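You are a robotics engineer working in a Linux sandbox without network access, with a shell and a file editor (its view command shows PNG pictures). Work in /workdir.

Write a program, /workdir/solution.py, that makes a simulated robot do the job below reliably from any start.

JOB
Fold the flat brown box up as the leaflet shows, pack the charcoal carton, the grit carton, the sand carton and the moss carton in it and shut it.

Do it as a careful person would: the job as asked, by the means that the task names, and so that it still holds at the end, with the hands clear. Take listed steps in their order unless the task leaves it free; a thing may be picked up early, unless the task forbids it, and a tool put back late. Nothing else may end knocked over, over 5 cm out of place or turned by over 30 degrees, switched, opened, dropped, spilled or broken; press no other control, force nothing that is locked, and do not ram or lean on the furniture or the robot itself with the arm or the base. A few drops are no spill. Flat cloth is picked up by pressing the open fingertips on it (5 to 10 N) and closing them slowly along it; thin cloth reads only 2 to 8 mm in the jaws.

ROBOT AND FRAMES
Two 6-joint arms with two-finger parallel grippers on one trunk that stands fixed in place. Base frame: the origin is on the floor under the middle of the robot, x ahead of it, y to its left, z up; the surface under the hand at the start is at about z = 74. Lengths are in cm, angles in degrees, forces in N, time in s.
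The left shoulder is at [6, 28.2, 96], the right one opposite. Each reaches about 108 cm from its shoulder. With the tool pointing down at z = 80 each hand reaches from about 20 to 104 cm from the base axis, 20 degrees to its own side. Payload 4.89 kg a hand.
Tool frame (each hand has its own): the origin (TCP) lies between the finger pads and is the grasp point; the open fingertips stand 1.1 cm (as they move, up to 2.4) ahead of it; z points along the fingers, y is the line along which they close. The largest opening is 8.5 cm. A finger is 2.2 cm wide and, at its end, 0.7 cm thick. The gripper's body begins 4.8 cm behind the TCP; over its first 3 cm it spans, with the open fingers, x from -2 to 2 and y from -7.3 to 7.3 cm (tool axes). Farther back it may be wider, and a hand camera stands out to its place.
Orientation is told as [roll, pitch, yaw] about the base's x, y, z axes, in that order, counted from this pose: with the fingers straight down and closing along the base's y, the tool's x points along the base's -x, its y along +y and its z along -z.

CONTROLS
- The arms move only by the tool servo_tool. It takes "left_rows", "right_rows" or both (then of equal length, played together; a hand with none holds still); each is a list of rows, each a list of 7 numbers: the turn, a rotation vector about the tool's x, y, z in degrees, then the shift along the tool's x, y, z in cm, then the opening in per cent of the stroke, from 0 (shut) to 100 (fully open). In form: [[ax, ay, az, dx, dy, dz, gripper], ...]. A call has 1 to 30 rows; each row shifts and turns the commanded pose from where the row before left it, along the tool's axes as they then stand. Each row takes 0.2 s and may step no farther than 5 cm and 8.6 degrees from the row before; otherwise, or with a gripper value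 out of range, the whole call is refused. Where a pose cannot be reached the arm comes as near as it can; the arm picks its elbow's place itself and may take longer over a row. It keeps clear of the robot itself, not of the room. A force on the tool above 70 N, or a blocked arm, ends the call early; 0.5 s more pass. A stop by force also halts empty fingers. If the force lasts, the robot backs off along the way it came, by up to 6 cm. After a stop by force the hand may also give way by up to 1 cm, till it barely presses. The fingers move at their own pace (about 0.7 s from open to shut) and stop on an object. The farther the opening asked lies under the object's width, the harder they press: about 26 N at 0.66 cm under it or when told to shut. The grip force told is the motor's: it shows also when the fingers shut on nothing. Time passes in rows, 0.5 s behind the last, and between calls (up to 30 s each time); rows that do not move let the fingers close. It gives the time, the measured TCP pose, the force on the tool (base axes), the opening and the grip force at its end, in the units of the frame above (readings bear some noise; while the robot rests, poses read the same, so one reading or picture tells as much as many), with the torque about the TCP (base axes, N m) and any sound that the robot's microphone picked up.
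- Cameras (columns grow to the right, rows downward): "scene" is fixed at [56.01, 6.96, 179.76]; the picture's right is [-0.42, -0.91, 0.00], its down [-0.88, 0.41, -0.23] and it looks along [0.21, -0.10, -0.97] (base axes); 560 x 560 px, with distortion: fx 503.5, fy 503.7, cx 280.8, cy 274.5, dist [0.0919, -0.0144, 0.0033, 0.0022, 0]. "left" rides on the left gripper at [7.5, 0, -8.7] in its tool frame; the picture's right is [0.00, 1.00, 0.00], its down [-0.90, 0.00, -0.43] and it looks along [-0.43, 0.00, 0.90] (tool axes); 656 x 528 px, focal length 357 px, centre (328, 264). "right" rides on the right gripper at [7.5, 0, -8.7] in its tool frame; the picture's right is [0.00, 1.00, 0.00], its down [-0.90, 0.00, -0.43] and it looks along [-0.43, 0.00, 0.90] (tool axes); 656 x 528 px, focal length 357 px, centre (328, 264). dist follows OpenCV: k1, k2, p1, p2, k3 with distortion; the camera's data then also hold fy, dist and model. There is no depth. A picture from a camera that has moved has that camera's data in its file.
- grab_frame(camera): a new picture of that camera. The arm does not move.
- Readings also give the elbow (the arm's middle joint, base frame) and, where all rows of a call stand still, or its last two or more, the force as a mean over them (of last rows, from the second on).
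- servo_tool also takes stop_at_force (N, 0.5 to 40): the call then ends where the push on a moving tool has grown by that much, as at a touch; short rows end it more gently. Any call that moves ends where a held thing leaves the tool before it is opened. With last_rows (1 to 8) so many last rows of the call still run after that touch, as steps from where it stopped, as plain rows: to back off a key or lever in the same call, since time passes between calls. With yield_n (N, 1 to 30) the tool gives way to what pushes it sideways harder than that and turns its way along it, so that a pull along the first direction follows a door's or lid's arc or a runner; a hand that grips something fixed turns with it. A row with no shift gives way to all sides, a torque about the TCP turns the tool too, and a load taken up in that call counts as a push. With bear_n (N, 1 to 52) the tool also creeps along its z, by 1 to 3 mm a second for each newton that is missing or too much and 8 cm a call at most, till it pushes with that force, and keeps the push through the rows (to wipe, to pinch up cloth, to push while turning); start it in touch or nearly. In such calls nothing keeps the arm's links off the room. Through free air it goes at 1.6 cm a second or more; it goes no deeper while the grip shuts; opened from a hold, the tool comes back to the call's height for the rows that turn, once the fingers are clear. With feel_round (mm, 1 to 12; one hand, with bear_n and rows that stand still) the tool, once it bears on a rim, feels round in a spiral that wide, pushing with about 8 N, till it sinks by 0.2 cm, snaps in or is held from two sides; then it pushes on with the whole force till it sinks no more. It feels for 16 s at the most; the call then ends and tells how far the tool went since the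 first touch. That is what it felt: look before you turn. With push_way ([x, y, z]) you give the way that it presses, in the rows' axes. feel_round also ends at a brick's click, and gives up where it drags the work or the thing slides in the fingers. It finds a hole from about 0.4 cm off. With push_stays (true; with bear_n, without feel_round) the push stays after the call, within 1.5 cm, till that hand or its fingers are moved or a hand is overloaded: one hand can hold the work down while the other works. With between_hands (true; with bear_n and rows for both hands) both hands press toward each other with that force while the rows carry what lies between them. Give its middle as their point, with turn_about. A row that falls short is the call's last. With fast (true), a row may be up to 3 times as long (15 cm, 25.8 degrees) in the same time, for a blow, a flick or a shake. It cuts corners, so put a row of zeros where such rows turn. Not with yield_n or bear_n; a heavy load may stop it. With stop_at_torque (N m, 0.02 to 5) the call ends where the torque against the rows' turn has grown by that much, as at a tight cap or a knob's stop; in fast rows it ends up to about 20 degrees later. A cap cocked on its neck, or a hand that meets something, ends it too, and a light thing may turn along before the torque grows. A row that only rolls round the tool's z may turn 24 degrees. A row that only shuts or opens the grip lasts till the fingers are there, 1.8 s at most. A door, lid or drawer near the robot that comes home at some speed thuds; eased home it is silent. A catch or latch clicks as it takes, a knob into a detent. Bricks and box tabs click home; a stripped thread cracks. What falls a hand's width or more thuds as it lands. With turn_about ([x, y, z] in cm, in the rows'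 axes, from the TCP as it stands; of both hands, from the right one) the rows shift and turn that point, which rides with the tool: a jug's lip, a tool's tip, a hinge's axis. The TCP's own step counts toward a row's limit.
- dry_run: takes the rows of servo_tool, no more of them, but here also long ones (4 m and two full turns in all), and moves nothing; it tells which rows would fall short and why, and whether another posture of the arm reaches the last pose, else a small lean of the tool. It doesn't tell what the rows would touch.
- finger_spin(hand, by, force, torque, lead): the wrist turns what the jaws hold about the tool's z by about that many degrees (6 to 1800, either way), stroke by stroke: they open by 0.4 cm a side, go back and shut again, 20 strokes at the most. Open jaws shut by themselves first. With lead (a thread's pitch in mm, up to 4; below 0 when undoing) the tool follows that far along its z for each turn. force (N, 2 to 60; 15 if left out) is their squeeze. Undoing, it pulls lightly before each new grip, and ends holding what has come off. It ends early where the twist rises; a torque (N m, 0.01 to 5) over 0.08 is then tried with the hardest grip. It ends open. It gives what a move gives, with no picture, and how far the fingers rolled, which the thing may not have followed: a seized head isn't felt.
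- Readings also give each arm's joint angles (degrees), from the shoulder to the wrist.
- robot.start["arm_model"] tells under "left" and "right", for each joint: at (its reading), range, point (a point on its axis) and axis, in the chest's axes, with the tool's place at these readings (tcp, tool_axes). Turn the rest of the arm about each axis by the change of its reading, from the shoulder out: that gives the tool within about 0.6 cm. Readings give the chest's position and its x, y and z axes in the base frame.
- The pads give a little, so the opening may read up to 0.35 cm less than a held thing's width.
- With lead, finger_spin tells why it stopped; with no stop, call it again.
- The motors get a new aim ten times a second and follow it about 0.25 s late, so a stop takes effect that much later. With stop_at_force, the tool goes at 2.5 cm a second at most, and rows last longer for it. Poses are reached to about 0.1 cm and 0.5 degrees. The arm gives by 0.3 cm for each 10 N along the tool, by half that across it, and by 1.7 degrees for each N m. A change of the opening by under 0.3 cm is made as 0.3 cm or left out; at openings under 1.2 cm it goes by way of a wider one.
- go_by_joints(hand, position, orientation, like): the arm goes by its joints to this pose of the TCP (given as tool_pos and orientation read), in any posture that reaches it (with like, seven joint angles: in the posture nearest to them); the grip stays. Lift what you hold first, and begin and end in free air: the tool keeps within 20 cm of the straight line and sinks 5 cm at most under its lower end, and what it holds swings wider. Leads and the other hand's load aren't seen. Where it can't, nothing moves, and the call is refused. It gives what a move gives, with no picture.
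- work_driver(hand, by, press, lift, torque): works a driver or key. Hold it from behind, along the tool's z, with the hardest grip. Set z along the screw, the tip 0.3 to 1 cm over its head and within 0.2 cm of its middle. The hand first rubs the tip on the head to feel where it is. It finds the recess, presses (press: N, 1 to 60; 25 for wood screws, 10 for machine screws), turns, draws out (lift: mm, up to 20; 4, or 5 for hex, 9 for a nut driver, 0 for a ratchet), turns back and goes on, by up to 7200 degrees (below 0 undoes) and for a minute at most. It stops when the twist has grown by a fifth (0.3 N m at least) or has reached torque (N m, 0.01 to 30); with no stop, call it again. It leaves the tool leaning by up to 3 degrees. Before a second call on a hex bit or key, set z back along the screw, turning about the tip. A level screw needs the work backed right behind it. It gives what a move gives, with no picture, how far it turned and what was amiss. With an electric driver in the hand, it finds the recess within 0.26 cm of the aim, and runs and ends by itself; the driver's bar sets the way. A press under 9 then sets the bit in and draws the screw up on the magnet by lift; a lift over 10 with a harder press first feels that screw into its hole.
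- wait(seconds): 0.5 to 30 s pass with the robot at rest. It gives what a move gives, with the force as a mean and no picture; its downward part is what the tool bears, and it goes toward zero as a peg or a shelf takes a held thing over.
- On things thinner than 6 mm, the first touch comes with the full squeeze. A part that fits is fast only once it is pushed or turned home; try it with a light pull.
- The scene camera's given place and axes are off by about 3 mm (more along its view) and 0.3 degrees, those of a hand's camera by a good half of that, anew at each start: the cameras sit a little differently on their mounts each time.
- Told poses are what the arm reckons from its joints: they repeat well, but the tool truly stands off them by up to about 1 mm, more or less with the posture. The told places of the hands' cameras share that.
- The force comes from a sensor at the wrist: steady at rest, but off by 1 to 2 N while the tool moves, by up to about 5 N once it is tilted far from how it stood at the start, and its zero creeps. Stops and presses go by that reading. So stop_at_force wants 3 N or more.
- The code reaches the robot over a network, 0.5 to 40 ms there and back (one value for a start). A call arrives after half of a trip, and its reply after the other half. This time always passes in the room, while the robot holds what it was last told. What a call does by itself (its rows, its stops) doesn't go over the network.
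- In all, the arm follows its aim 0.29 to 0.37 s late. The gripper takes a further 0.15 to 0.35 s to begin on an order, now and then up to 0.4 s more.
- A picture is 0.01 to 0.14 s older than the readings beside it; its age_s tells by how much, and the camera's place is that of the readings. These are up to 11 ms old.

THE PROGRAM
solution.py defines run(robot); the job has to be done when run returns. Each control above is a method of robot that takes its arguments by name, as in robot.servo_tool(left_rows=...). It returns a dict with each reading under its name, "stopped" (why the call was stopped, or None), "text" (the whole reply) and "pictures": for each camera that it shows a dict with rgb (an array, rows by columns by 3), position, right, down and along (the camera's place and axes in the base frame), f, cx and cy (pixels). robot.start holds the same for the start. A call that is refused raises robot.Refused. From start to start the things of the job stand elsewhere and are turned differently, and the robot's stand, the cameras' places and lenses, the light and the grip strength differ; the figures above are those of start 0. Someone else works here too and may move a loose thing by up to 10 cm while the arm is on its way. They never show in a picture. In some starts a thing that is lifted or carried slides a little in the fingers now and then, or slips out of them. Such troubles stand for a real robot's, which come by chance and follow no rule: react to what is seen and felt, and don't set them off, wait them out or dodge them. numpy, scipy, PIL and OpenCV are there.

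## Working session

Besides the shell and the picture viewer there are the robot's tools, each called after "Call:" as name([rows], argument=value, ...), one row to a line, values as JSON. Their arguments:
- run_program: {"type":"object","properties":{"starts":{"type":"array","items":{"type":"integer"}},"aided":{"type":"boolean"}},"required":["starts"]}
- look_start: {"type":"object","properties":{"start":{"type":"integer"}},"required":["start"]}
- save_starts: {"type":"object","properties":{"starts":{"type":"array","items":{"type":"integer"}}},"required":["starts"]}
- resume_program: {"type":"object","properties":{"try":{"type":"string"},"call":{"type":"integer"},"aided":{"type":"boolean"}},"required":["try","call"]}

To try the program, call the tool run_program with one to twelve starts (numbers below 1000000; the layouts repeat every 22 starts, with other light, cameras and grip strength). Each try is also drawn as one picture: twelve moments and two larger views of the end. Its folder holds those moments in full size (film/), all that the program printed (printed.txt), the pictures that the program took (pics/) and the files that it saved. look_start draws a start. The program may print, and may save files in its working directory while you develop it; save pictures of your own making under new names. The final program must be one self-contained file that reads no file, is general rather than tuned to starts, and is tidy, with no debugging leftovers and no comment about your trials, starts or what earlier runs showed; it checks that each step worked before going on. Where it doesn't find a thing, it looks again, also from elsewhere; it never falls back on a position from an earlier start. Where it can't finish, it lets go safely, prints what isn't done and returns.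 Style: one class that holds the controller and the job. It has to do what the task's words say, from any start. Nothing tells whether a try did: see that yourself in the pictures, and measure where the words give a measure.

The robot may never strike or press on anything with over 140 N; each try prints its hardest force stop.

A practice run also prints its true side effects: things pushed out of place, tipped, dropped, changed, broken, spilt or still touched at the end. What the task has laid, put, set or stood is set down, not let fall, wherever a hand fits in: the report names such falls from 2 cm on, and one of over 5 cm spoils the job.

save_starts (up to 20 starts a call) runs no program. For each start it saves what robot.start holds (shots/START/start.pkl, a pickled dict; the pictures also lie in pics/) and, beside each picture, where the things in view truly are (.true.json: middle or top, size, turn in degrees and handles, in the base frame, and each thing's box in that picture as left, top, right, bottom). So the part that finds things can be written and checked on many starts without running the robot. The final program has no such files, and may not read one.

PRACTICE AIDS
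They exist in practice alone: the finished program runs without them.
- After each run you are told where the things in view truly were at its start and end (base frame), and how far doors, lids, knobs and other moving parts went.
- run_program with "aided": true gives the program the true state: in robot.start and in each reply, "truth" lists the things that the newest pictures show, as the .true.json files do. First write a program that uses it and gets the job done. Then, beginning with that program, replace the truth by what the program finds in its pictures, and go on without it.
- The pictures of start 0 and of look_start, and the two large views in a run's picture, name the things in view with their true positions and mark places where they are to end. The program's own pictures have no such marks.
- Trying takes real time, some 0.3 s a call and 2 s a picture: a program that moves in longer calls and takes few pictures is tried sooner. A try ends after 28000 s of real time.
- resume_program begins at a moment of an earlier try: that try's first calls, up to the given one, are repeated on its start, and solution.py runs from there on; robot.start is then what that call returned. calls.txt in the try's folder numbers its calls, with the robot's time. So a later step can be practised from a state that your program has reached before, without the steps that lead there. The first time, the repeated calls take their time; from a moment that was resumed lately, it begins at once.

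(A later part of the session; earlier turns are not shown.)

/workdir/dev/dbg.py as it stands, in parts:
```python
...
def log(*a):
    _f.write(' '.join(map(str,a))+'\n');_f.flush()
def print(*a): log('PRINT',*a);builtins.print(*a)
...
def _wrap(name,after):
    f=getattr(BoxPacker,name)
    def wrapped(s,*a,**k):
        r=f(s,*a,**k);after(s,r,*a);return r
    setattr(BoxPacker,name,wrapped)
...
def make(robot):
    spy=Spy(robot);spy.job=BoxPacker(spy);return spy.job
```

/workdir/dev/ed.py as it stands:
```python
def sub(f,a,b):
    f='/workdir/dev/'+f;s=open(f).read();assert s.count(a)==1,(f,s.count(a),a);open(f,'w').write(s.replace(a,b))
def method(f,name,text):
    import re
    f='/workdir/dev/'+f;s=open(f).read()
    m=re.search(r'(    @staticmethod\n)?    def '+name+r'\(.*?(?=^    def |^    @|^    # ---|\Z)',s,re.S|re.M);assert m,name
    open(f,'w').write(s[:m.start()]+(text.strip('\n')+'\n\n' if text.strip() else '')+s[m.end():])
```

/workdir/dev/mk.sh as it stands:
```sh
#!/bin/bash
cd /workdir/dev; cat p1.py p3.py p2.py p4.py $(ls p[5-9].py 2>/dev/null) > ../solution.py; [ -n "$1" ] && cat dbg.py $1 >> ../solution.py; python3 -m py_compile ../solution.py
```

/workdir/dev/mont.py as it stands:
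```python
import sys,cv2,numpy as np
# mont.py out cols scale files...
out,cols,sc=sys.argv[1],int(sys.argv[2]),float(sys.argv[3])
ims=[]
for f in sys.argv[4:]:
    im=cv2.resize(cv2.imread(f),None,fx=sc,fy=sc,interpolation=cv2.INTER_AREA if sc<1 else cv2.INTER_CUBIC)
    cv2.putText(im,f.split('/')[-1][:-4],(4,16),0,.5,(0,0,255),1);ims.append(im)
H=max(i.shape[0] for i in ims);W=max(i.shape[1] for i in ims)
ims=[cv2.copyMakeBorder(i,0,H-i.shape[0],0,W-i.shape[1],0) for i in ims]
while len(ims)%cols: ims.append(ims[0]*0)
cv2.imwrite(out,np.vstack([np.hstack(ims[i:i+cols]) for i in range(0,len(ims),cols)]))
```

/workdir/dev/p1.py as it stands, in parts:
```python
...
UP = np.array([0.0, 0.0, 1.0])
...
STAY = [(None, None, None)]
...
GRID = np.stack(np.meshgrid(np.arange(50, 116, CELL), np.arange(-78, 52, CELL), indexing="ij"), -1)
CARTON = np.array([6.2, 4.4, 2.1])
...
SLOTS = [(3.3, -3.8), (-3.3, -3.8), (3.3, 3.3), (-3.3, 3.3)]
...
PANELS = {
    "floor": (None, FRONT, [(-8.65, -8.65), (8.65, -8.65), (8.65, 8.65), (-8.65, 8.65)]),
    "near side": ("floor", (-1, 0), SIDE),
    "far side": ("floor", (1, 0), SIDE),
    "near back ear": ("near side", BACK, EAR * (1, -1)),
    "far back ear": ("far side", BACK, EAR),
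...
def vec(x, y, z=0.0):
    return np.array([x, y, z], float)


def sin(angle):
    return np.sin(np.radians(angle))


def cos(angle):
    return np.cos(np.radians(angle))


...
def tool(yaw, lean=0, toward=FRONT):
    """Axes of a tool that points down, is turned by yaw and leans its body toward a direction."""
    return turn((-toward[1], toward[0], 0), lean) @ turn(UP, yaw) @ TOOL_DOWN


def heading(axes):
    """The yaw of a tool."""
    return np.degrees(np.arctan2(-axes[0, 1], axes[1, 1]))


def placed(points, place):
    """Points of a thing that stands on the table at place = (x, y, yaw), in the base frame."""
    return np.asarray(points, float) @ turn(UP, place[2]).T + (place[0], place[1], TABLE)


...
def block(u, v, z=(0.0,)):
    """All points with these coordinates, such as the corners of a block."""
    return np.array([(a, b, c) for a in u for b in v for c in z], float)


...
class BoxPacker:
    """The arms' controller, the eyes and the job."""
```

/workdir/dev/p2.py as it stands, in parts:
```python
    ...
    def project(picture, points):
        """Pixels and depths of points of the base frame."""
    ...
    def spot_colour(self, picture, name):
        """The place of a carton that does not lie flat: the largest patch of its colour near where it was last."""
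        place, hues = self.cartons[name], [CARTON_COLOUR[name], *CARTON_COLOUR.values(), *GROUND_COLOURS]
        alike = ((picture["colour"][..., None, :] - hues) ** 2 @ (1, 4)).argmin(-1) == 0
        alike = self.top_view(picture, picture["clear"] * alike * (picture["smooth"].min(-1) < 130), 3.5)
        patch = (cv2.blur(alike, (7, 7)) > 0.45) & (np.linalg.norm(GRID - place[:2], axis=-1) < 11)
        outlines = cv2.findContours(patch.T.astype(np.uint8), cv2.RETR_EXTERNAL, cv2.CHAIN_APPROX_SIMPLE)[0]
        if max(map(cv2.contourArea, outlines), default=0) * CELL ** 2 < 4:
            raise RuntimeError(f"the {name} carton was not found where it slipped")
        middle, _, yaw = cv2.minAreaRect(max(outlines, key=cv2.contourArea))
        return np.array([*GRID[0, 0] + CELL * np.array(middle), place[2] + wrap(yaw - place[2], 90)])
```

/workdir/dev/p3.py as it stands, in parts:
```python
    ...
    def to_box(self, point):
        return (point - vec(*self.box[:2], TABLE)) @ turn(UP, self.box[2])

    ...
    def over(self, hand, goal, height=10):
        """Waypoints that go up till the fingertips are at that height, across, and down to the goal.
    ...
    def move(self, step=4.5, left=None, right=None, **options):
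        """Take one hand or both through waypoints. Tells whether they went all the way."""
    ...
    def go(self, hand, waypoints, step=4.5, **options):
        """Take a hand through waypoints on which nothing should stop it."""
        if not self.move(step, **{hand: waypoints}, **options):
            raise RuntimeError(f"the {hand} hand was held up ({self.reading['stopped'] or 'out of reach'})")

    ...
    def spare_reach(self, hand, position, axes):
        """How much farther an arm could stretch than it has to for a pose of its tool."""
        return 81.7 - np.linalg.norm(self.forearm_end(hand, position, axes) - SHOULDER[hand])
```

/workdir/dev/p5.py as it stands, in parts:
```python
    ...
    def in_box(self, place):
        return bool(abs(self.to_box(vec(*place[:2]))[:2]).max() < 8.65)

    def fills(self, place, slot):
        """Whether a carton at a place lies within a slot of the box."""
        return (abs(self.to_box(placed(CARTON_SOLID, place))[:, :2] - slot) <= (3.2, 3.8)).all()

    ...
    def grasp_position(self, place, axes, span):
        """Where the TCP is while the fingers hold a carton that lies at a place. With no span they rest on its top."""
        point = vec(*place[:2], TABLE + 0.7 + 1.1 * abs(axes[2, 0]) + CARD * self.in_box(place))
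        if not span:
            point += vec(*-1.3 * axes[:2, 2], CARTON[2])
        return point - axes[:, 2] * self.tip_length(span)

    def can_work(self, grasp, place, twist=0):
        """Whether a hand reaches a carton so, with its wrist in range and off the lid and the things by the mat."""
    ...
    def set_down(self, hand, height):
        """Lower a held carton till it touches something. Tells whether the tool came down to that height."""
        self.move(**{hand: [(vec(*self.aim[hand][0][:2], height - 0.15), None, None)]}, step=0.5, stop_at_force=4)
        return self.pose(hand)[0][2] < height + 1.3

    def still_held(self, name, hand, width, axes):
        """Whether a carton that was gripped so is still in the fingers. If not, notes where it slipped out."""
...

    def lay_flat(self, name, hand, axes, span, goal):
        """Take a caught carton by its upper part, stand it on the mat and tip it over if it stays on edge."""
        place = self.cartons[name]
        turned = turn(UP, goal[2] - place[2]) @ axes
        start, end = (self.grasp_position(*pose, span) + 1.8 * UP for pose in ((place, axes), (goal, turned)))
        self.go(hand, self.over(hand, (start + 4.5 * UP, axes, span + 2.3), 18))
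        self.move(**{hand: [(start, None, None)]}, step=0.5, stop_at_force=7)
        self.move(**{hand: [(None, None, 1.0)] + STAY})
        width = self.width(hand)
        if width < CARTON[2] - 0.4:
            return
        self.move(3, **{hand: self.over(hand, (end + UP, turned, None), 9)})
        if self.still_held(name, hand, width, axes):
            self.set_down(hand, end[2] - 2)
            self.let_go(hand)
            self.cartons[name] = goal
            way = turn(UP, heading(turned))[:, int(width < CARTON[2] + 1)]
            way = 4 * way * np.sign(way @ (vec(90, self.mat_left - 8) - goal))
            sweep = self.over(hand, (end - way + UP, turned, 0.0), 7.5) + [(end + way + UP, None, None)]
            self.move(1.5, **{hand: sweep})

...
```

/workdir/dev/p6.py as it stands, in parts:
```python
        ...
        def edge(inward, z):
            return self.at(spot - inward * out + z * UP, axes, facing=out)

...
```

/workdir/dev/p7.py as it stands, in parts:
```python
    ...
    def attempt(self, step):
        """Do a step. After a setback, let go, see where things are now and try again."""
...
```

```bash
cd /workdir/dev; grep -v "survey\|BOX\|CARTONS" ../runs/095_start1130/log.txt | cut -c1-190; python mont.py a.png 3 0.6 ../runs/095_start1130/spot*.png
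```

```text
5 t=337 pick:732 l [ 0.64 21.06 11.1 ] F[-1.1  0.2  0.2] w6.25 
7 t=338 pick:739 l [ 0.49 21.09  3.59] F[-0.7 -0.1  0.2] w6.25 
8 t=339 pick:740 l [ 0.53 21.09  1.08] F[-0.8 -0.5  0. ] w6.25 
9 t=341 pick:742 l [ 0.54 21.1   0.73] F[-0.5  0.   0.8] w4.32 
10 t=345  l [ 3.2  14.5   7.72] F[-1.3 -0.2 -0.4] w4.32 
11 t=346  l [3.21 6.98 7.94] F[-1.   0.  -0.3] w5.63 
12 t=348  l [3.21 6.98 7.95] F[-1.2  0.4 -0.5] w5.63 
13 t=349 let_go:808 l [3.21 6.98 8.23] F[-1.1  0.1 -0.4] w6.71 
14 t=350 let_go:810 l [ 3.26  7.03 15.22] F[-0.8  0.4 -0.8] w6.71 
PRINT DROP 14 charcoal box (3.3, 9.5) 90 -> [2.2 5.9 3.4] y93 t90 LOST
27 t=370 rescue:846 l [ 4.21  7.06 28.9 ] F[-0.8 -0.1 -0.4] w8.51 
  SPOT [72.49 11.88 84.29] [72.2, 11.8, 77.4]
29 t=374 rescue:855>shift_carton:821>lay_flat:790 l [2.34 6.05 7.87] F[-0.7  0.2  0.5] w6.71 
30 t=377 rescue:855>shift_carton:821>lay_flat:791 l [2.35 6.03 3.36] F[-1.2 -0.3  0.1] w6.71 
31 t=378 rescue:855>shift_carton:821>lay_flat:792 l [2.34 6.04 2.88] F[-0.8 -0.6  0.8] w4.32 
32 t=381 rescue:855>shift_carton:821>lay_flat:796 l [ 2.43 17.2   3.52] F[-1.1 -0.2  0.1] w4.32 
33 t=382 rescue:855>shift_carton:821>lay_flat:798>set_down:747 l [ 2.46 17.17  2.57] F[-0.7 -0.2  0.9] w4.32 stopped in row 4 (left hand): the force on the tool changed by as much as was ask
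34 t=384 rescue:855>shift_carton:821>lay_flat:799>let_go:808 l [ 2.46 17.17  2.75] F[-0.6 -0.2 -0.3] w5.4 
35 t=385 rescue:855>shift_carton:821>lay_flat:799>let_go:810 l [ 2.4  17.17  9.77] F[-0.8 -0.3  0. ] w5.4 
36 t=388 rescue:855>shift_carton:821>lay_flat:804 l [ 2.88 21.07  3.31] F[-1.3 -0.7 -0.1] w0.0 
37 t=389 rescue:855>shift_carton:824>let_go:808 l [ 2.89 21.07  3.31] F[-1.2 -0.6 -0.2] w1.08 
38 t=390 rescue:855>shift_carton:824>let_go:810 l [ 2.81 21.06 10.21] F[-0.8 -0.5 -0.3] w1.08 
PRINT    rescue 46 [ 3.  23.1  3.1] y84 t90 None
51 t=409 rescue:846 l [ 3.36 17.05 29.  ] F[-1.   0.3 -0.1] w8.51 
  SPOT [73.12 29.25 90.  ] [73.0, 29.0, 77.1]
53 t=412 rescue:855>shift_carton:821>lay_flat:790 l [ 3.1  23.38  7.54] F[-1.1 -0.2  0. ] w6.71 
54 t=415 rescue:855>shift_carton:821>lay_flat:791 l [ 3.16 23.39  3.08] F[-1.2  0.3 -0.1] w6.71 
55 t=417 rescue:855>shift_carton:821>lay_flat:792 l [ 3.16 23.4   2.63] F[-1.2  0.   0.3] w4.48 
56 t=419 rescue:855>shift_carton:821>lay_flat:796 l [ 2.99 23.35  3.59] F[-0.9 -0.4 -0.3] w4.48 
57 t=421 rescue:855>shift_carton:821>lay_flat:798>set_down:747 l [ 2.99 23.34  2.62] F[-0.8 -0.5  0.8] w4.48 stopped in row 4 (left hand): the force on the tool changed by as much as was ask
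58 t=422 rescue:855>shift_carton:821>lay_flat:799>let_go:808 l [ 2.99 23.34  2.82] F[-1.1 -0.5  0.5] w5.63 
59 t=423 rescue:855>shift_carton:821>lay_flat:799>let_go:810 l [ 2.94 23.46  9.81] F[-1.1 -0.1 -0.6] w5.63 
60 t=426 rescue:855>shift_carton:821>lay_flat:804 l [ 2.99 19.48  3.27] F[-1.   0.4  0. ] w0.0 
61 t=428 rescue:855>shift_carton:824>let_go:808 l [ 3.02 19.43  3.29] F[-1.   0.6 -0.3] w1.08 
62 t=429 rescue:855>shift_carton:824>let_go:810 l [ 3.03 19.47 10.21] F[-1.8 -0.3 -0.6] w1.08 
PRINT    rescue 70 [ 3.  17.2  3.1] y90 t90 None
75 t=447 rescue:846 l [ 4.06 23.47 28.98] F[-1.2 -0.2 -0.2] w8.51 
  SPOT [73.   38.88 90.  ] [73.0, 23.1, 77.1]
77 t=451 rescue:855>shift_carton:821>lay_flat:790 l [ 3.01 33.    7.59] F[-1.5 -0.2  0. ] w6.71 
78 t=453 rescue:855>shift_carton:821>lay_flat:791 l [ 3.   33.    3.07] F[-1.5 -0.3 -0.1] w6.71 
79 t=455 rescue:855>shift_carton:821>lay_flat:792 l [ 3.   33.07  2.36] F[-1.2  0.1  0. ] w1.04 
80 t=457 rescue:855>shift_carton:824>let_go:808 l [ 3.   33.07  2.38] F[-1.2 -0.2  0.2] w2.16 
81 t=458 rescue:855>shift_carton:824>let_go:810 l [ 3.   33.06  9.4 ] F[-1.6 -0.4 -0.5] w2.16 
PRINT    rescue 89 [ 3.  17.2  3.1] y90 t90 None
```

View /workdir/dev/a.png

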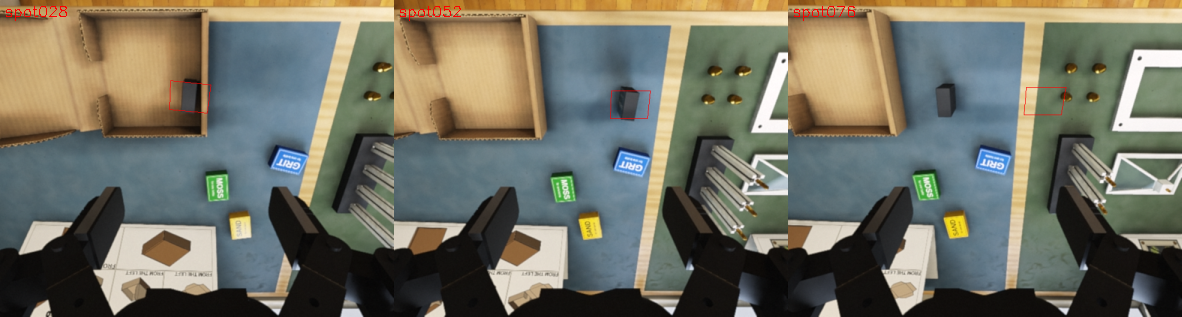

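```bash
cd /workdir/dev; python - <<'E'
from ed import *
method('p5.py','lay_flat','''
    def lay_flat(self, name, hand, axes, span, goal):
        """Take a caught carton by its upper part and set it down so tilted that it cannot stay on edge."""
        place = self.cartons[name]
        start = self.grasp_position(place, axes, span) + 1.8 * UP
        self.go(hand, self.over(hand, (start + 5.5 * UP, axes, span + 2.3), 18))
        self.move(**{hand: [(start, None, None)]}, step=0.5, stop_at_force=7)
        self.move(**{hand: [(None, None, 1.0)] + STAY})
        width, yaw = self.width(hand), heading(axes) + goal[2] - place[2]
        if width < CARTON[2] - 0.4:
            return
        way = yaw + 90 * (width < CARTON[2] + 1)
        tilts = [tool(yaw, lean, (cos(way), sin(way))) for lean in (34, -34)]
        tilted = max(tilts, key=lambda tilt: self.can_work((hand, tilt, span), goal))
        end = self.grasp_position(goal, tilted, span)
        self.move(3, **{hand: self.over(hand, (end + 3 * UP, tilted, None), 9)})
        if self.still_held(name, hand, width, axes):
            self.set_down(hand, end[2])
            self.cartons[name] = goal
''')
sub('p2.py','''        patch = (cv2.blur(alike, (7, 7)) > 0.45) & (np.linalg.norm(GRID - place[:2], axis=-1) < 11)
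''','''        nearby = (np.linalg.norm(GRID - place[:2], axis=-1) < 11) & (GRID[..., 1] < self.mat_left + 3)
        patch = nearby & (cv2.blur(alike, (7, 7)) > 0.45)
''')
E
python drop.py "box=np.array([69.9,6,1.]),mat_left=35" "[('charcoal','box',(3.3,9.5),7,90),('charcoal','box',(3.3,8.7),7,90),('charcoal','box',(3.3,11.5),7,90),('charcoal','grit',(0,0),3.2,40),('charcoal','moss',(0,3),3.2,70),('grit','moss',(1,0),3.2,10),('sand','moss',(3,0),3.2,10)]"
```

```text
(no output)
```

Call:
resume_program(try="084_start1130", call=148, aided=true)

```text
start 1130: the program ran to its end; ended at 684 s after 228 calls; force stops 0; side effects: none; picture: runs/096_start1130/film.png
truly, at the start (base frame, cm): flat brown box middle [75.6, -1.2, 74.1], turned -162.0 degrees; charcoal carton middle [71.0, 27.0, 75.0], turned 168.0 degrees; flat brown box inside top [75.7, -1.4, 74.3], turned -162.0 degrees; grit carton middle [85.0, 31.0, 75.0], turned -104.0 degrees; sand carton middle [101.7, 23.0, 75.0], turned -171.0 degrees; moss carton middle [91.0, 17.3, 75.0], turned 6.0 degrees; finial middle [68.2, 43.4, 75.4], turned -90.0 degrees; finial middle [68.2, 48.0, 75.4], turned -90.0 degrees; finial middle [72.8, 43.4, 75.4], turned -90.0 degrees; finial middle [72.8, 48.0, 75.4], turned -90.0 degrees; flat brown box right back ear middle [68.4, -15.5, 74.1], turned to 0.0 degrees (shut 90.0, open 0.0); corner post middle [81.8, 46.5, 81.9], turned -90.0 degrees; flat brown box right side middle [64.9, -4.8, 74.1], turned to -0.0 degrees (shut 90.0, open 0.0); flat brown box back wall middle [79.2, -12.0, 74.1], turned to -0.0 degrees (shut 90.0, open 0.0); corner post middle [86.4, 46.5, 81.9], turned -90.0 degrees; flat brown box right lid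 wing middle [72.9, -25.8, 74.1], turned to 0.0 degrees (shut 90.0, open 0.0)
truly, at the end (base frame, cm): flat brown box middle [69.9, 5.8, 74.1], turned -180.0 degrees; charcoal carton middle [91.7, 25.4, 75.0], turned -108.0 degrees; flat brown box inside top [69.9, 5.7, 74.3], turned -180.0 degrees; grit carton middle [84.7, 31.2, 75.0], turned -110.0 degrees; sand carton middle [76.9, 21.6, 75.0], turned -145.0 degrees; moss carton middle [89.6, 16.9, 75.0], turned 11.0 degrees; flat brown box lid flap middle [70.1, -21.4, 85.9], turned to 82.8 degrees (shut 90.0, open 0.0); flat brown box left lid wing middle [78.2, -14.2, 82.2], turned to 91.1 degrees (shut 90.0, open 0.0); flat brown box lid middle [70.0, -14.8, 80.2], turned to -1.3 degrees (shut 90.0, open 0.0); flat brown box right lid wing middle [61.9, -14.3, 82.2], turned to 90.6 degrees (shut 90.0, open 0.0); flat brown box wall top middle [69.9, 14.2, 79.5], turned to 89.4 degrees (shut 90.0, open 0.0); flat brown box left front ear middle [75.6, 14.2, 76.8], turned to 89.6 degrees (shut 90.0, open 0.0); flat brown box front wall middle [69.9, 14.5, 76.8], turned to 89.5 degrees (shut 90.0, open 0.0); flat brown box inner wall middle [69.9, 13.8, 76.8], turned to 89.8 degrees (shut 90.0, open 0.0); corner post middle [81.8, 46.5, 81.9], turned -90.0 degrees; flat brown box right front ear middle [64.2, 14.1, 76.8], turned to 89.6 degrees (shut 90.0, open 0.0)
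truly, parts that move: flat brown box right back ear turns from 90 (shut) to 0 (open) degrees: 0 at the start, 0 to 88.6 on the way, 88.6 at the end; flat brown box right side turns from 90 (shut) to 0 (open) degrees: -0 at the start, -0 to 89.6 on the way, 89.6 at the end; flat brown box back wall turns from 90 (shut) to 0 (open) degrees: -0 at the start, -0 to 27.6 on the way, 27.6 at the end; flat brown box right lid wing turns from 90 (shut) to 0 (open) degrees: 0 at the start, 0 to 90.6 on the way, 90.6 at the end; flat brown box lid flap turns from 90 (shut) to 0 (open) degrees: 82.8 at the start, 82.8 to 82.8 on the way, 82.8 at the end; flat brown box left lid wing turns from 90 (shut) to 0 (open) degrees: 91.1 at the start, 91.1 to 91.1 on the way, 91.1 at the end; flat brown box lid turns from 90 (shut) to 0 (open) degrees: -1.3 at the start, -1.3 to -1.3 on the way, -1.3 at the end; flat brown box wall top turns from 90 (shut) to 0 (open) degrees: 89.5 at the start, 89.4 to 89.5 on the way, 89.4 at the end
DROP 14 charcoal box (3.3, 9.5) 90 -> [ 3.9 17.1  1. ] y77 t180 found
DROP 28 charcoal box (3.3, 8.7) 90 -> [3.3 6.2 3.4] y95 t90 LOST
   rescue 53 [ 3.6 14.4  1. ] y90 t0 True
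DROP 63 charcoal box (3.3, 11.5) 90 -> [ 3.2 15.3  1. ] y-89 t180 found
DROP 77 charcoal grit (0, 0) 40 -> [14.8 22.8  3.1] y-66 t180 LOST
   rescue 106 [17.1 20.9  2.7] y-67 t142 None
   rescue 127 [16.5 21.1  3.3] y-63 t112 None
   rescue 144 [18.4 18.3  1. ] y123 t0 True
DROP 154 charcoal moss (0, 3) 70 -> [20.9 12.1  3.1] y-107 t0 LOST
   rescue 179 [21.6 19.5  1. ] y-108 t0 True
DROP 189 grit moss (1, 0) 10 -> [14.6 25.3  1. ] y-110 t0 found
DROP 203 sand moss (3, 0) 10 -> [25.  10.7  2.6] y-150 t27 LOST
   rescue 228 [ 6.8 15.7  1. ] y-145 t0 True
```

```bash
cd /workdir/dev; grep -v "survey\|BOX\|CARTONS\|let_go" ../runs/096_start1130/log.txt | sed -n '/DROP 77/,/DROP 154/p' | sed 's/rescue:8..>shift_carton:8..>//' | cut -c1-150; python mont.py a.png 3 0.6 ../runs/096_start1130/spot*.png
```

```text
PRINT DROP 77 charcoal grit (0, 0) 40 -> [14.8 22.8  3.1] y-66 t180 LOST
90 t=469 rescue:845 l [15.78 22.41 28.88] F[-1.4 -0.1 -0.3] w8.51 
  SPOT [ 84.61  28.62 -66.8 ] [84.8, 28.7, 77.1]
92 t=472 lay_flat:790 l [14.58 22.71  8.44] F[-1.4 -0.5  0.4] w6.71 
93 t=475 lay_flat:791 l [14.58 22.7   3.  ] F[-1.4 -0.5 -0.5] w6.71 
94 t=477 lay_flat:792 l [14.57 22.7   2.53] F[-1.6 -0.1  2.3] w4.32 
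95 t=479 lay_flat:800 l [17.05 21.29  7.46] F[-1.7 -1.9 -2.7] w4.32  left hand out of reach, approached as far as the arm can: row 10 (row 10: joint 3
96 t=482 lay_flat:802>set_down:748 l [17.04 21.3   2.28] F[-1.5 -2.1 -1.8] w4.32 stopped in row 13 (left hand): the force on the tool changed by as mu
PRINT    rescue 106 [17.1 20.9  2.7] y-67 t142 None
111 t=501 rescue:845 l [18.78 21.11 28.81] F[-0.8  0.  -0.3] w8.51 
  SPOT [ 86.78  26.83 -63.43] [87.2, 26.8, 76.7]
113 t=505 lay_flat:790 l [16.72 20.94  8.56] F[-1.1 -0.3 -0.2] w6.71 
114 t=508 lay_flat:791 l [16.69 20.98  3.02] F[-1.3 -0.1  0.4] w6.71 
115 t=510 lay_flat:792 l [16.7  20.99  2.54] F[-1.2  0.   0.2] w4.36 
116 t=513 lay_flat:800 l [16.27 21.49  7.58] F[-1.5 -2.1 -2.6] w4.32  left hand out of reach, approached as far as the arm can: row 10 (row 10: joint 
117 t=516 lay_flat:802>set_down:748 l [16.34 21.49  3.45] F[-1.5 -1.8 -1.1] w4.36 stopped in row 11 (left hand): the force on the tool changed by as m
PRINT    rescue 127 [16.5 21.1  3.3] y-63 t112 None
132 t=534 rescue:845 l [18.58 21.09 28.86] F[-1.1  0.2 -0.4] w8.51 
  SPOT [ 86.45  27.23 -63.43] [86.6, 27.0, 77.3]
134 t=537 lay_flat:790 l [16.34 21.34  8.51] F[-1.  -0.3  0.2] w6.71 
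135 t=540 lay_flat:791 l [16.37 21.32  2.93] F[-0.9 -0.1 -0.3] w6.71 
136 t=542 lay_flat:792 l [16.38 21.33  2.44] F[-0.8  0.   0.6] w4.32 
137 t=545 lay_flat:800 l [16.56 21.44  7.29] F[-1.7 -2.  -1.9] w4.32  left hand out of reach, approached as far as the arm can: row 10 (row 10: joint 
138 t=547 lay_flat:802>set_down:748 l [16.55 21.44  4.49] F[-1.1 -2.3 -1. ] w4.32 stopped in row 8 (left hand): the force on the tool changed by as mu
PRINT    rescue 144 [18.4 18.3  1. ] y123 t0 True
145 t=559 pick:733 l [17.94 17.92 11.03] F[-1.   0.1 -0.2] w6.19 
147 t=560 pick:740 l [18.27 18.41  3.5 ] F[-1.1 -0.3  0.1] w6.19 
148 t=562 pick:741 l [18.26 18.43  1.02] F[-1.5 -0.2 -0.3] w6.19 
149 t=563 pick:743 l [18.27 18.43  0.67] F[-1.2 -0.1  0.5] w4.32 
150 t=568  l [20.84 19.27  3.9 ] F[-1.  -0.1 -0.3] w4.32 
151 t=570  l [20.86 11.79  4.11] F[-1.4  0.   0. ] w5.63 
152 t=571  l [20.86 11.79  4.12] F[-1.4 -0.1  0. ] w5.63 
PRINT DROP 154 charcoal moss (0, 3) 70 -> [20.9 12.1  3.1] y-107 t0 LOST
```

View /workdir/dev/a.png

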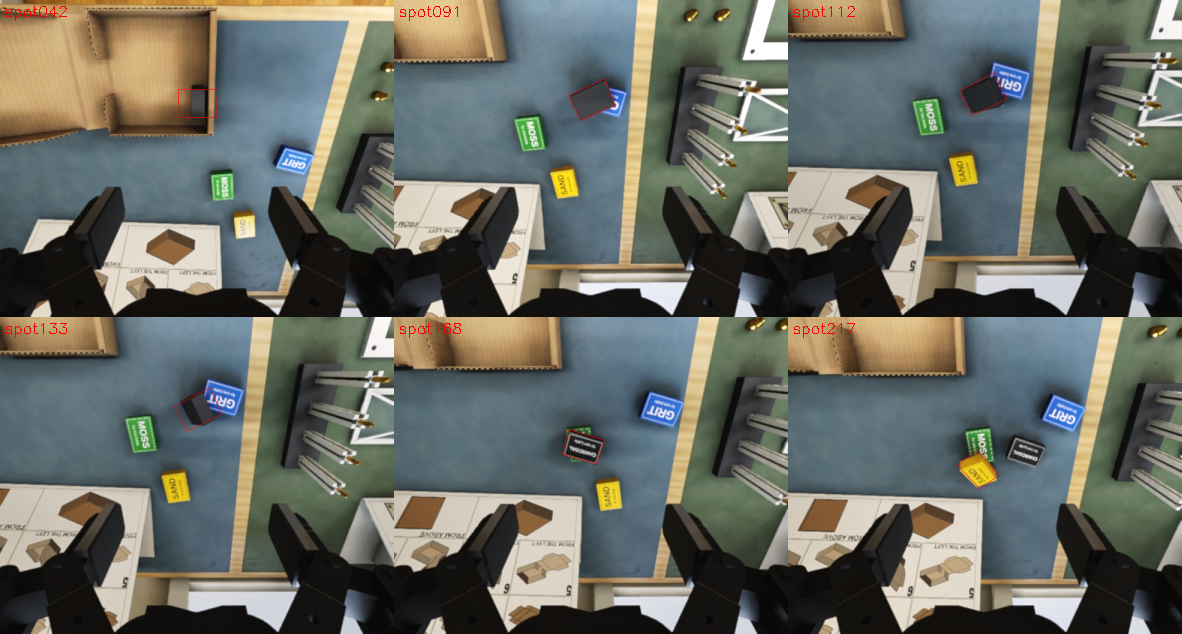

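```bash
cd /workdir/dev; grep "^95 " ../runs/096_start1130/log.txt; python - <<'E'
from ed import *
sub('p5.py','''        tilts = [tool(yaw, lean, (cos(way), sin(way))) for lean in (34, -34)]
        tilted = max(tilts, key=lambda tilt: self.can_work((hand, tilt, span), goal))
''','''        tilted = max((tool(yaw, lean, (cos(way), sin(way))) for lean in (34, -34)),
                     key=lambda tilt: min(2, self.spare_reach(hand, self.grasp_position(goal, tilt, span), tilt))
                     + self.can_work((hand, tilt, span), goal))
''')
E
python drop.py "box=np.array([69.9,6,1.]),mat_left=35" "[('charcoal','grit',(0,2),3.2,40),('charcoal','pack',0,0,0),('grit','pack',0,0,0),('sand','box',(3.3,1),7,90),('sand','box',(3.3,8.7),7,90),('sand','pack',0,0,0),('moss','box',(-3.3,8.7),7,90),('moss','box',(-3.3,12.7),7,90),('moss','box',(-3.3,13.5),7,80),('moss','box',(-3.3,8),7,90)]"
```

```text
95 t=479 rescue:854>shift_carton:820>lay_flat:800 l [17.05 21.29  7.46] F[-1.7 -1.9 -2.7] w4.32  left hand out of reach, approached as far as the arm can: row 10 (row 10: joint 3 at its end (1 is at the shoulder); short by 1.1 cm and 0.0 degrees)
```

Call:
resume_program(try="084_start1130", call=148, aided=true)

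```text
start 1130: the program ran to its end; ended at 588 s after 165 calls; force stops 0; side effects: none; picture: runs/097_start1130/film.png
truly, at the start (base frame, cm): flat brown box middle [75.6, -1.2, 74.1], turned -162.0 degrees; charcoal carton middle [71.0, 27.0, 75.0], turned 168.0 degrees; flat brown box inside top [75.7, -1.4, 74.3], turned -162.0 degrees; grit carton middle [85.0, 31.0, 75.0], turned -104.0 degrees; sand carton middle [101.7, 23.0, 75.0], turned -171.0 degrees; moss carton middle [91.0, 17.3, 75.0], turned 6.0 degrees; finial middle [68.2, 43.4, 75.4], turned -90.0 degrees; finial middle [68.2, 48.0, 75.4], turned -90.0 degrees; finial middle [72.8, 43.4, 75.4], turned -90.0 degrees; finial middle [72.8, 48.0, 75.4], turned -90.0 degrees; flat brown box right back ear middle [68.4, -15.5, 74.1], turned to 0.0 degrees (shut 90.0, open 0.0); corner post middle [81.8, 46.5, 81.9], turned -90.0 degrees; flat brown box right side middle [64.9, -4.8, 74.1], turned to -0.0 degrees (shut 90.0, open 0.0); flat brown box back wall middle [79.2, -12.0, 74.1], turned to -0.0 degrees (shut 90.0, open 0.0); corner post middle [86.4, 46.5, 81.9], turned -90.0 degrees; flat brown box right lid wing middle [72.9, -25.8, 74.1], turned to 0.0 degrees (shut 90.0, open 0.0)
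truly, at the end (base frame, cm): 
truly, parts that move: flat brown box right back ear turns from 90 (shut) to 0 (open) degrees: 0 at the start, 0 to 88.6 on the way, 88.6 at the end; flat brown box right side turns from 90 (shut) to 0 (open) degrees: -0 at the start, -0 to 89.6 on the way, 89.6 at the end; flat brown box back wall turns from 90 (shut) to 0 (open) degrees: -0 at the start, -0 to 27.5 on the way, 27.5 at the end; flat brown box right lid wing turns from 90 (shut) to 0 (open) degrees: 0 at the start, 0 to 90.6 on the way, 90.6 at the end; flat brown box lid flap turns from 90 (shut) to 0 (open) degrees: 82.8 at the start, 82.8 to 82.8 on the way, 82.8 at the end; flat brown box left lid wing turns from 90 (shut) to 0 (open) degrees: 91.1 at the start, 91.1 to 91.1 on the way, 91.1 at the end; flat brown box lid turns from 90 (shut) to 0 (open) degrees: -1.3 at the start, -1.3 to -1.3 on the way, -1.3 at the end; flat brown box wall top turns from 90 (shut) to 0 (open) degrees: 89.5 at the start, 89.5 to 89.5 on the way, 89.5 at the end
DROP 14 charcoal grit (0, 2) 40 -> [12.8 23.2  3.1] y115 t0 LOST
   rescue 39 [ 5.6 24.7  1. ] y120 t0 True
packed charcoal [ 3.2 -4.   1.3] y90 t0
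packed grit [-3.3 -3.6  1.3] y-90 t0
DROP 75 sand box (3.3, 1) 90 -> [ 3.1 -1.6  3.4] y-91 t0 LOST
   rescue 100 [ 3.3 16.8  1. ] y-89 t0 True
   seen as flat
DROP 110 sand box (3.3, 8.7) 90 -> [3.5 0.6 2.7] y92 t152 LOST
   seen as flat
   rescue 135 [3.5 0.6 2.7] y92 t152 False
   seen as flat
   rescue 150 [3.5 0.6 2.7] y92 t152 False
   seen as flat
   rescue 165 [3.5 0.6 2.7] y92 t152 False
```

```bash
cd /workdir/dev; grep -v "survey\|BOX\|let_go" ../runs/097_start1130/log.txt | sed -n '/rescue 100/,/rescue 150/p' | sed 's/rescue:8..>shift_carton:8..>//' | cut -c1-250; python mont.py a.png 3 0.8 $(ls ../runs/097_start1130/spot*.png | sed -n 2,3p)
```

```text
PRINT    rescue 100 [ 3.3 16.8  1. ] y-89 t0 True
101 t=500 pick:733 l [ 3.   16.87 11.08] F[-1.3 -0.3  0. ] w6.19 
103 t=501 pick:740 l [ 3.09 17.07  3.56] F[-1.1 -0.2  0.1] w6.19 
104 t=503 pick:741 l [ 3.1  17.08  1.07] F[-1.1 -0.3  0. ] w6.19 
105 t=505 pick:743 l [ 3.12 17.08  0.74] F[-0.8 -0.2  0.8] w4.39 
106 t=506  l [ 3.29 13.77  7.76] F[-1.3  0.2 -0.8] w4.39 
107 t=508  l [3.32 6.25 8.01] F[-1.5  0.1 -0.3] w5.6 
108 t=509  l [3.32 6.26 8.01] F[-1.1  0.2 -0.4] w5.6 
  CARTONS False charcoal [ 73.09   2.03 -90.  ] e[-0.21  0.33] grit [ 66.61   2.35 -90.  ] e[-0.19  0.05] sand [ 73.37  12.17 -89.6 ] e[-0.23  5.67] moss [90.6  17.37  6.  ] e[-0.4   0.07]
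  CARTONS True charcoal [74.72  1.2  -3.  ] e[ 1.42 -0.5 ] grit [ 66.51   2.55 -90.  ] e[-0.29  0.25] sand [ 73.49   6.47 -85.5 ] e[-0.11 -0.03] moss [91.17 17.23  6.  ] e[ 0.17 -0.07]
PRINT    seen as flat
PRINT DROP 110 sand box (3.3, 8.7) 90 -> [3.5 0.6 2.7] y92 t152 LOST
123 t=527 rescue:846 l [ 4.45  0.64 29.  ] F[-1.  -0.1 -0.4] w8.51 
  SPOT [ 73.5   6.5 -90. ] [73.6, 6.5, 76.7]
125 t=531 lay_flat:790 l [3.46 0.71 8.84] F[-0.9 -0.6  0. ] w6.71 
126 t=534 lay_flat:791 l [3.49 0.71 3.28] F[-1.2  0.1  0.1] w6.71 
127 t=536 lay_flat:792 l [3.5  0.72 2.79] F[-1.2  0.1 -0.1] w4.39 
128 t=539 lay_flat:801 l [ 3.47 17.2   4.29] F[-2.9 -0.9 -2.7] w4.39 
129 t=541 lay_flat:803>set_down:748 l [ 3.55 17.19  1.54] F[-2.4 -1.4 -1.2] w4.39 stopped in row 7 (left hand): the force on the tool changed by as much as was asked; the commanded pose now lies on the row's line, as far along as the tool got
  CARTONS True charcoal [ 73.     1.92 -91.5 ] e[-0.3   0.22] grit [ 66.52   2.46 -90.  ] e[-0.28  0.16] sand [ 73.22  23.06 -90.  ] e[-0.38 16.56] moss [91.27 17.26  6.  ] e[ 0.27 -0.04]
PRINT    seen as flat
PRINT    rescue 135 [3.5 0.6 2.7] y92 t152 False
140 t=553 rescue:846 l [ 4.13 17.01 28.96] F[-1.1  0.1  0.1] w8.51 
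  SPOT [ 72.88  22.88 -90.  ] [73.6, 6.5, 76.7]
142 t=557 lay_flat:790 l [ 2.78 16.97  8.61] F[-1.   0.   0.6] w6.71 
143 t=560 lay_flat:791 l [ 2.71 16.93  3.08] F[-0.9 -0.5 -0.2] w6.71 
144 t=562 lay_flat:792 l [ 2.7  16.93  2.38] F[-0.8 -0.2  0.2] w1.04 
  CARTONS True charcoal [ 72.98   1.82 -90.  ] e[-0.32  0.12] grit [ 66.71   2.36 -88.5 ] e[-0.09  0.06] sand [ 73.22  23.04 -90.  ] e[-0.38 16.54] moss [90.61 17.28  6.  ] e[-0.39 -0.02]
PRINT    seen as flat
PRINT    rescue 150 [3.5 0.6 2.7] y92 t152 False
```

View /workdir/dev/a.png

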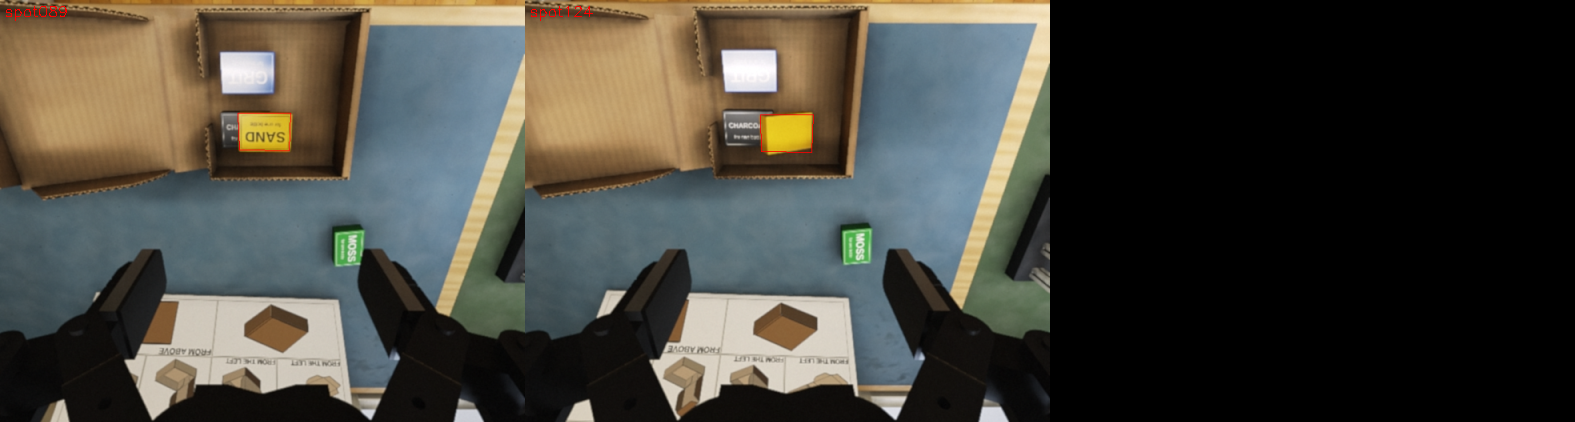

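```bash
cd /workdir/dev; python - <<'E'
from ed import *
method('p5.py','unpacked','''
    def unpacked(self):
        """The cartons to move next: those askew in the box, the last one in first, or else those outside it."""
        names = [name for name, place in self.cartons.items() if not any(self.fills(place, slot) for slot in SLOTS)]
        return [name for name in names[::-1] if self.in_box(self.cartons[name])] or names
''')
E
cat > drop2.py <<'E'
import sys
state,drops=sys.argv[1],sys.argv[2]
open('x3.py','w').write(f'''
DROPS={drops}
_carry,_move=BoxPacker.carry,BoxPacker.move
def carry(s,name,hand,span,goal):
    s.inject=DROPS.pop(0) if DROPS and s.in_box(goal) and not s.in_box(s.cartons[name]) else None
    print('carry',s.robot.n,name,s.to_box(vec(*s.cartons[name][:2]))[:2].round(1),s.inject)
    _carry(s,name,hand,span,goal)
def move(s,step=4.5,left=None,right=None,**o):
    v=getattr(s,'inject',None);s.inject=None
    if v is not None and left:
        k=int(np.argmin([abs(s.to_box(w[0])[1]-v) for w in left]));op=s.opening['left']
        p=left[k][0]+vec(0,v-s.to_box(left[k][0])[1])
        _move(s,step,left[:k]+[(p,left[k][1],None),(p-vec(0,2.5),None,op+2.2)]);_move(s,step,STAY*2)
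        return _move(s,step,[(p-vec(0,2.5)+3*UP,None,None),(left[-1][0]+3*UP,left[-1][1],op),left[-1]])
    return _move(s,step,left,right,**o)
BoxPacker.carry,BoxPacker.move=carry,move
def run(robot):
    c=make(robot);c.__dict__.update(creases={{**{{n:90 for n in PANELS if n not in('floor','lid')}},'back wall':22}},clicks=2,mat_near=62,{state})
    c.bench=c.box-(0.7,10,0)
    try: print(c.attempt(c.pack),c.robot.n)
    except Exception: log(traceback.format_exc());print('CRASH',traceback.format_exc()[-300:])
def _sc(s,r,p,n):
    print('  SPOT',s.robot.n,n,r);im=np.ascontiguousarray(p['rgb'][...,::-1])
    cv2.polylines(im,[s.project(p,placed(block((-3.1,3.1),(-2.2,2.2),(3.5,))[[0,1,3,2]],r))[0].astype(np.int32)],True,(0,0,255));cv2.imwrite(f'spot{{s.robot.n:03d}}.png',im)
_wrap('spot_colour',_sc)
''')
import os;os.system('./mk.sh x3.py')
E
python drop2.py "box=np.array([69.8,-9,0.]),mat_left=25" "[12.7,None,8.7,None,8,13.5,None,10,2,None]"
```

```text
(no output)
```

Call:
resume_program(try="085_start1122", call=148)

```text
start 1122: the program ran to its end; ended at 456 s after 69 calls; force stops 0; side effects: kit charcoal was dropped, not set down; charcoal carton was let fall 5 cm into its place; picture: runs/098_start1122/film.png
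truly, at the start (base frame, cm): flat brown box middle [81.8, -15.7, 74.2], turned -174.0 degrees; charcoal carton middle [79.8, 17.4, 75.0], turned 56.0 degrees; flat brown box inside top [81.8, -15.8, 74.3], turned -174.0 degrees; grit carton middle [97.6, 10.4, 75.0], turned -100.0 degrees; sand carton middle [80.7, 7.9, 75.0], turned 39.0 degrees; moss carton middle [68.8, 11.4, 75.0], turned 173.0 degrees; flat brown box right back ear middle [71.7, -28.0, 74.2], turned to -0.0 degrees (shut 90.0, open 0.0); flat brown box right side middle [70.5, -16.8, 74.2], turned to -0.0 degrees (shut 90.0, open 0.0); finial middle [68.2, 33.4, 75.4], turned -90.0 degrees; flat brown box back wall middle [82.9, -27.0, 74.2], turned to -0.1 degrees (shut 90.0, open 0.0); flat brown box right lid wing middle [73.8, -39.1, 74.1], turned to -0.0 degrees (shut 90.0, open 0.0); finial middle [72.8, 33.4, 75.4], turned -90.0 degrees; finial middle [68.2, 38.0, 75.4], turned -90.0 degrees; flat brown box lid middle [84.0, -37.7, 74.1], turned to 0.1 degrees (shut 90.0, open 0.0); finial middle [72.8, 38.0, 75.4], turned -90.0 degrees; corner post middle [81.8, 36.5, 81.9], turned -90.0 degrees
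truly, at the end (base frame, cm): flat brown box middle [69.8, -9.0, 74.1], turned -180.0 degrees; charcoal carton middle [77.7, 4.6, 76.5], turned -141.0 degrees; flat brown box inside top [69.8, -9.2, 74.3], turned -180.0 degrees; grit carton middle [97.6, 10.4, 75.0], turned -100.0 degrees; sand carton middle [80.7, 7.9, 75.0], turned 39.0 degrees; moss carton middle [68.8, 11.4, 75.0], turned 173.0 degrees; flat brown box wall top middle [69.8, -0.7, 79.5], turned to 87.7 degrees (shut 90.0, open 0.0); flat brown box left side middle [78.5, -9.0, 76.8], turned to 90.2 degrees (shut 90.0, open 0.0); flat brown box left back ear middle [75.5, -17.4, 76.8], turned to 88.7 degrees (shut 90.0, open 0.0); flat brown box inner wall middle [69.8, -1.1, 76.9], turned to 91.5 degrees (shut 90.0, open 0.0); flat brown box right back ear middle [64.1, -17.5, 76.8], turned to 88.1 degrees (shut 90.0, open 0.0); flat brown box right side middle [61.2, -9.0, 76.8], turned to 90.2 degrees (shut 90.0, open 0.0); flat brown box front wall middle [69.8, -0.4, 76.8], turned to 89.5 degrees (shut 90.0, open 0.0); flat brown box left front ear middle [75.5, -0.7, 76.8], turned to 89.6 degrees (shut 90.0, open 0.0); flat brown box right front ear middle [64.1, -0.7, 76.8], turned to 89.6 degrees (shut 90.0, open 0.0); flat brown box back wall middle [69.8, -20.2, 75.1], turned to 21.4 degrees (shut 90.0, open 0.0)
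truly, parts that move: flat brown box right back ear turns from 90 (shut) to 0 (open) degrees: -0 at the start, -78.9 to 165.9 on the way, 88.1 at the end; flat brown box right side turns from 90 (shut) to 0 (open) degrees: -0 at the start, -0.6 to 161.2 on the way, 90.2 at the end; flat brown box back wall turns from 90 (shut) to 0 (open) degrees: -0.1 at the start, -0.2 to 90.7 on the way, 21.4 at the end; flat brown box right lid wing turns from 90 (shut) to 0 (open) degrees: -0 at the start, -0.2 to 166.1 on the way, 88.8 at the end; flat brown box lid turns from 90 (shut) to 0 (open) degrees: 0.1 at the start, -1.5 to 5 on the way, -1.1 at the end; flat brown box inner wall turns from 90 (shut) to 0 (open) degrees: 0 at the start, -0.6 to 109.4 on the way, 91.5 at the end; flat brown box wall top turns from 90 (shut) to 0 (open) degrees: -0 at the start, -0 to 97.9 on the way, 87.7 at the end; flat brown box front wall turns from 90 (shut) to 0 (open) degrees: 0 at the start, -0.1 to 90.5 on the way, 89.5 at the end
carry 9 charcoal [10.4 26. ] 12.7
Setback: the box and the cartons were not all found.
Setback: the charcoal carton was not found where it slipped.
Setback: the charcoal carton was not found where it slipped.
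Setback: the charcoal carton was not found where it slipped.
False 69
```

```bash
cd /workdir/dev; sed -i 's/        return _move(s,step,\[(p-vec(0,2.5)+3\*UP,None,None).*/        _move(s,step,[(p-vec(0,2.5)+3*UP,None,None),(None,None,op)]+STAY);return False/' drop2.py; python drop2.py "box=np.array([69.8,-9,0.]),mat_left=25" "[12.7,None,8.7,None,8,13.5,None,10,2,None]"
```

```text
(no output)
```

Call:
resume_program(try="085_start1122", call=148)

```text
start 1122: the program ran to its end; ended at 1033 s after 403 calls; force stops 0; side effects: kit sand was dropped, not set down; sand carton was let fall 5 cm into its place; picture: runs/099_start1122/film.png
truly, at the start (base frame, cm): flat brown box middle [81.8, -15.7, 74.2], turned -174.0 degrees; charcoal carton middle [79.8, 17.4, 75.0], turned 56.0 degrees; flat brown box inside top [81.8, -15.8, 74.3], turned -174.0 degrees; grit carton middle [97.6, 10.4, 75.0], turned -100.0 degrees; sand carton middle [80.7, 7.9, 75.0], turned 39.0 degrees; moss carton middle [68.8, 11.4, 75.0], turned 173.0 degrees; flat brown box right back ear middle [71.7, -28.0, 74.2], turned to -0.0 degrees (shut 90.0, open 0.0); flat brown box right side middle [70.5, -16.8, 74.2], turned to -0.0 degrees (shut 90.0, open 0.0); finial middle [68.2, 33.4, 75.4], turned -90.0 degrees; flat brown box back wall middle [82.9, -27.0, 74.2], turned to -0.1 degrees (shut 90.0, open 0.0); flat brown box right lid wing middle [73.8, -39.1, 74.1], turned to -0.0 degrees (shut 90.0, open 0.0); finial middle [72.8, 33.4, 75.4], turned -90.0 degrees; finial middle [68.2, 38.0, 75.4], turned -90.0 degrees; flat brown box lid middle [84.0, -37.7, 74.1], turned to 0.1 degrees (shut 90.0, open 0.0); finial middle [72.8, 38.0, 75.4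], turned -90.0 degrees; corner post middle [81.8, 36.5, 81.9], turned -90.0 degrees
truly, at the end (base frame, cm): flat brown box middle [69.7, -9.0, 74.1], turned -180.0 degrees; charcoal carton middle [72.9, -12.7, 75.3], turned -89.0 degrees; flat brown box inside top [69.7, -9.2, 74.3], turned -180.0 degrees; grit carton middle [66.0, -12.6, 75.3], turned 90.0 degrees; sand carton middle [72.6, -7.3, 76.5], turned -92.0 degrees; moss carton middle [66.3, -5.4, 75.3], turned -89.0 degrees; flat brown box lid flap middle [69.9, -37.4, 84.0], turned to 81.8 degrees (shut 90.0, open 0.0); flat brown box left lid wing middle [78.0, -29.8, 81.0], turned to 90.7 degrees (shut 90.0, open 0.0); flat brown box lid middle [69.9, -30.2, 79.0], turned to -1.4 degrees (shut 90.0, open 0.0); flat brown box right lid wing middle [61.6, -29.9, 81.0], turned to 88.8 degrees (shut 90.0, open 0.0); flat brown box wall top middle [69.6, -0.6, 79.5], turned to 87.7 degrees (shut 90.0, open 0.0); flat brown box left front ear middle [75.3, -0.6, 76.8], turned to 89.6 degrees (shut 90.0, open 0.0); flat brown box front wall middle [69.6, -0.3, 76.8], turned to 89.5 degrees (shut 90.0, open 0.0); flat brown box inner wall middle [69.6, -1.0, 76.9], turned to 91.5 degrees (shut 90.0, open 0.0); flat brown box right front ear middle [63.9, -0.7, 76.8], turned to 89.6 degrees (shut 90.0, open 0.0); flat brown box left back ear middle [75.5, -17.3, 76.8], turned to 88.6 degrees (shut 90.0, open 0.0)
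truly, parts that move: flat brown box right back ear turns from 90 (shut) to 0 (open) degrees: -0 at the start, -0 to 88.1 on the way, 88.1 at the end; flat brown box right side turns from 90 (shut) to 0 (open) degrees: -0 at the start, -0 to 90.2 on the way, 89.6 at the end; flat brown box back wall turns from 90 (shut) to 0 (open) degrees: -0.1 at the start, -0.1 to 21.9 on the way, 21.9 at the end; flat brown box right lid wing turns from 90 (shut) to 0 (open) degrees: -0 at the start, -0 to 88.8 on the way, 88.8 at the end; flat brown box lid turns from 90 (shut) to 0 (open) degrees: 0.1 at the start, -1.4 to 0.1 on the way, -1.4 at the end; flat brown box lid flap turns from 90 (shut) to 0 (open) degrees: 81.8 at the start, 81.8 to 81.8 on the way, 81.8 at the end; flat brown box left lid wing turns from 90 (shut) to 0 (open) degrees: 90.7 at the start, 90.7 to 90.7 on the way, 90.7 at the end; flat brown box wall top turns from 90 (shut) to 0 (open) degrees: 87.7 at the start, 87.7 to 87.7 on the way, 87.7 at the end
carry 9 charcoal [10.4 26.1] 12.7
Setback: the box and the cartons were not all found.
  SPOT 44 charcoal [77.27  4.14 36.87]
carry 64 charcoal [ 8.4 24.7] None
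carry 77 grit [28.2 19.2] None
carry 90 grit [19.8 22.4] 8.7
Setback: the grit carton could not be laid in the box.
  SPOT 169 grit [ 68.88  -2.75 -90.  ]
carry 189 grit [ 7.9 22.2] None
carry 202 sand [11.1 16.8] 8
carry 272 moss [-0.9 20.3] 13.5
Setback: the box and the cartons were not all found.
  SPOT 307 moss [  66.2     3.65 -116.57]
carry 391 moss [-2.1 19.2] None
Setback: the sand carton could not be laid in the box.
False 403
```

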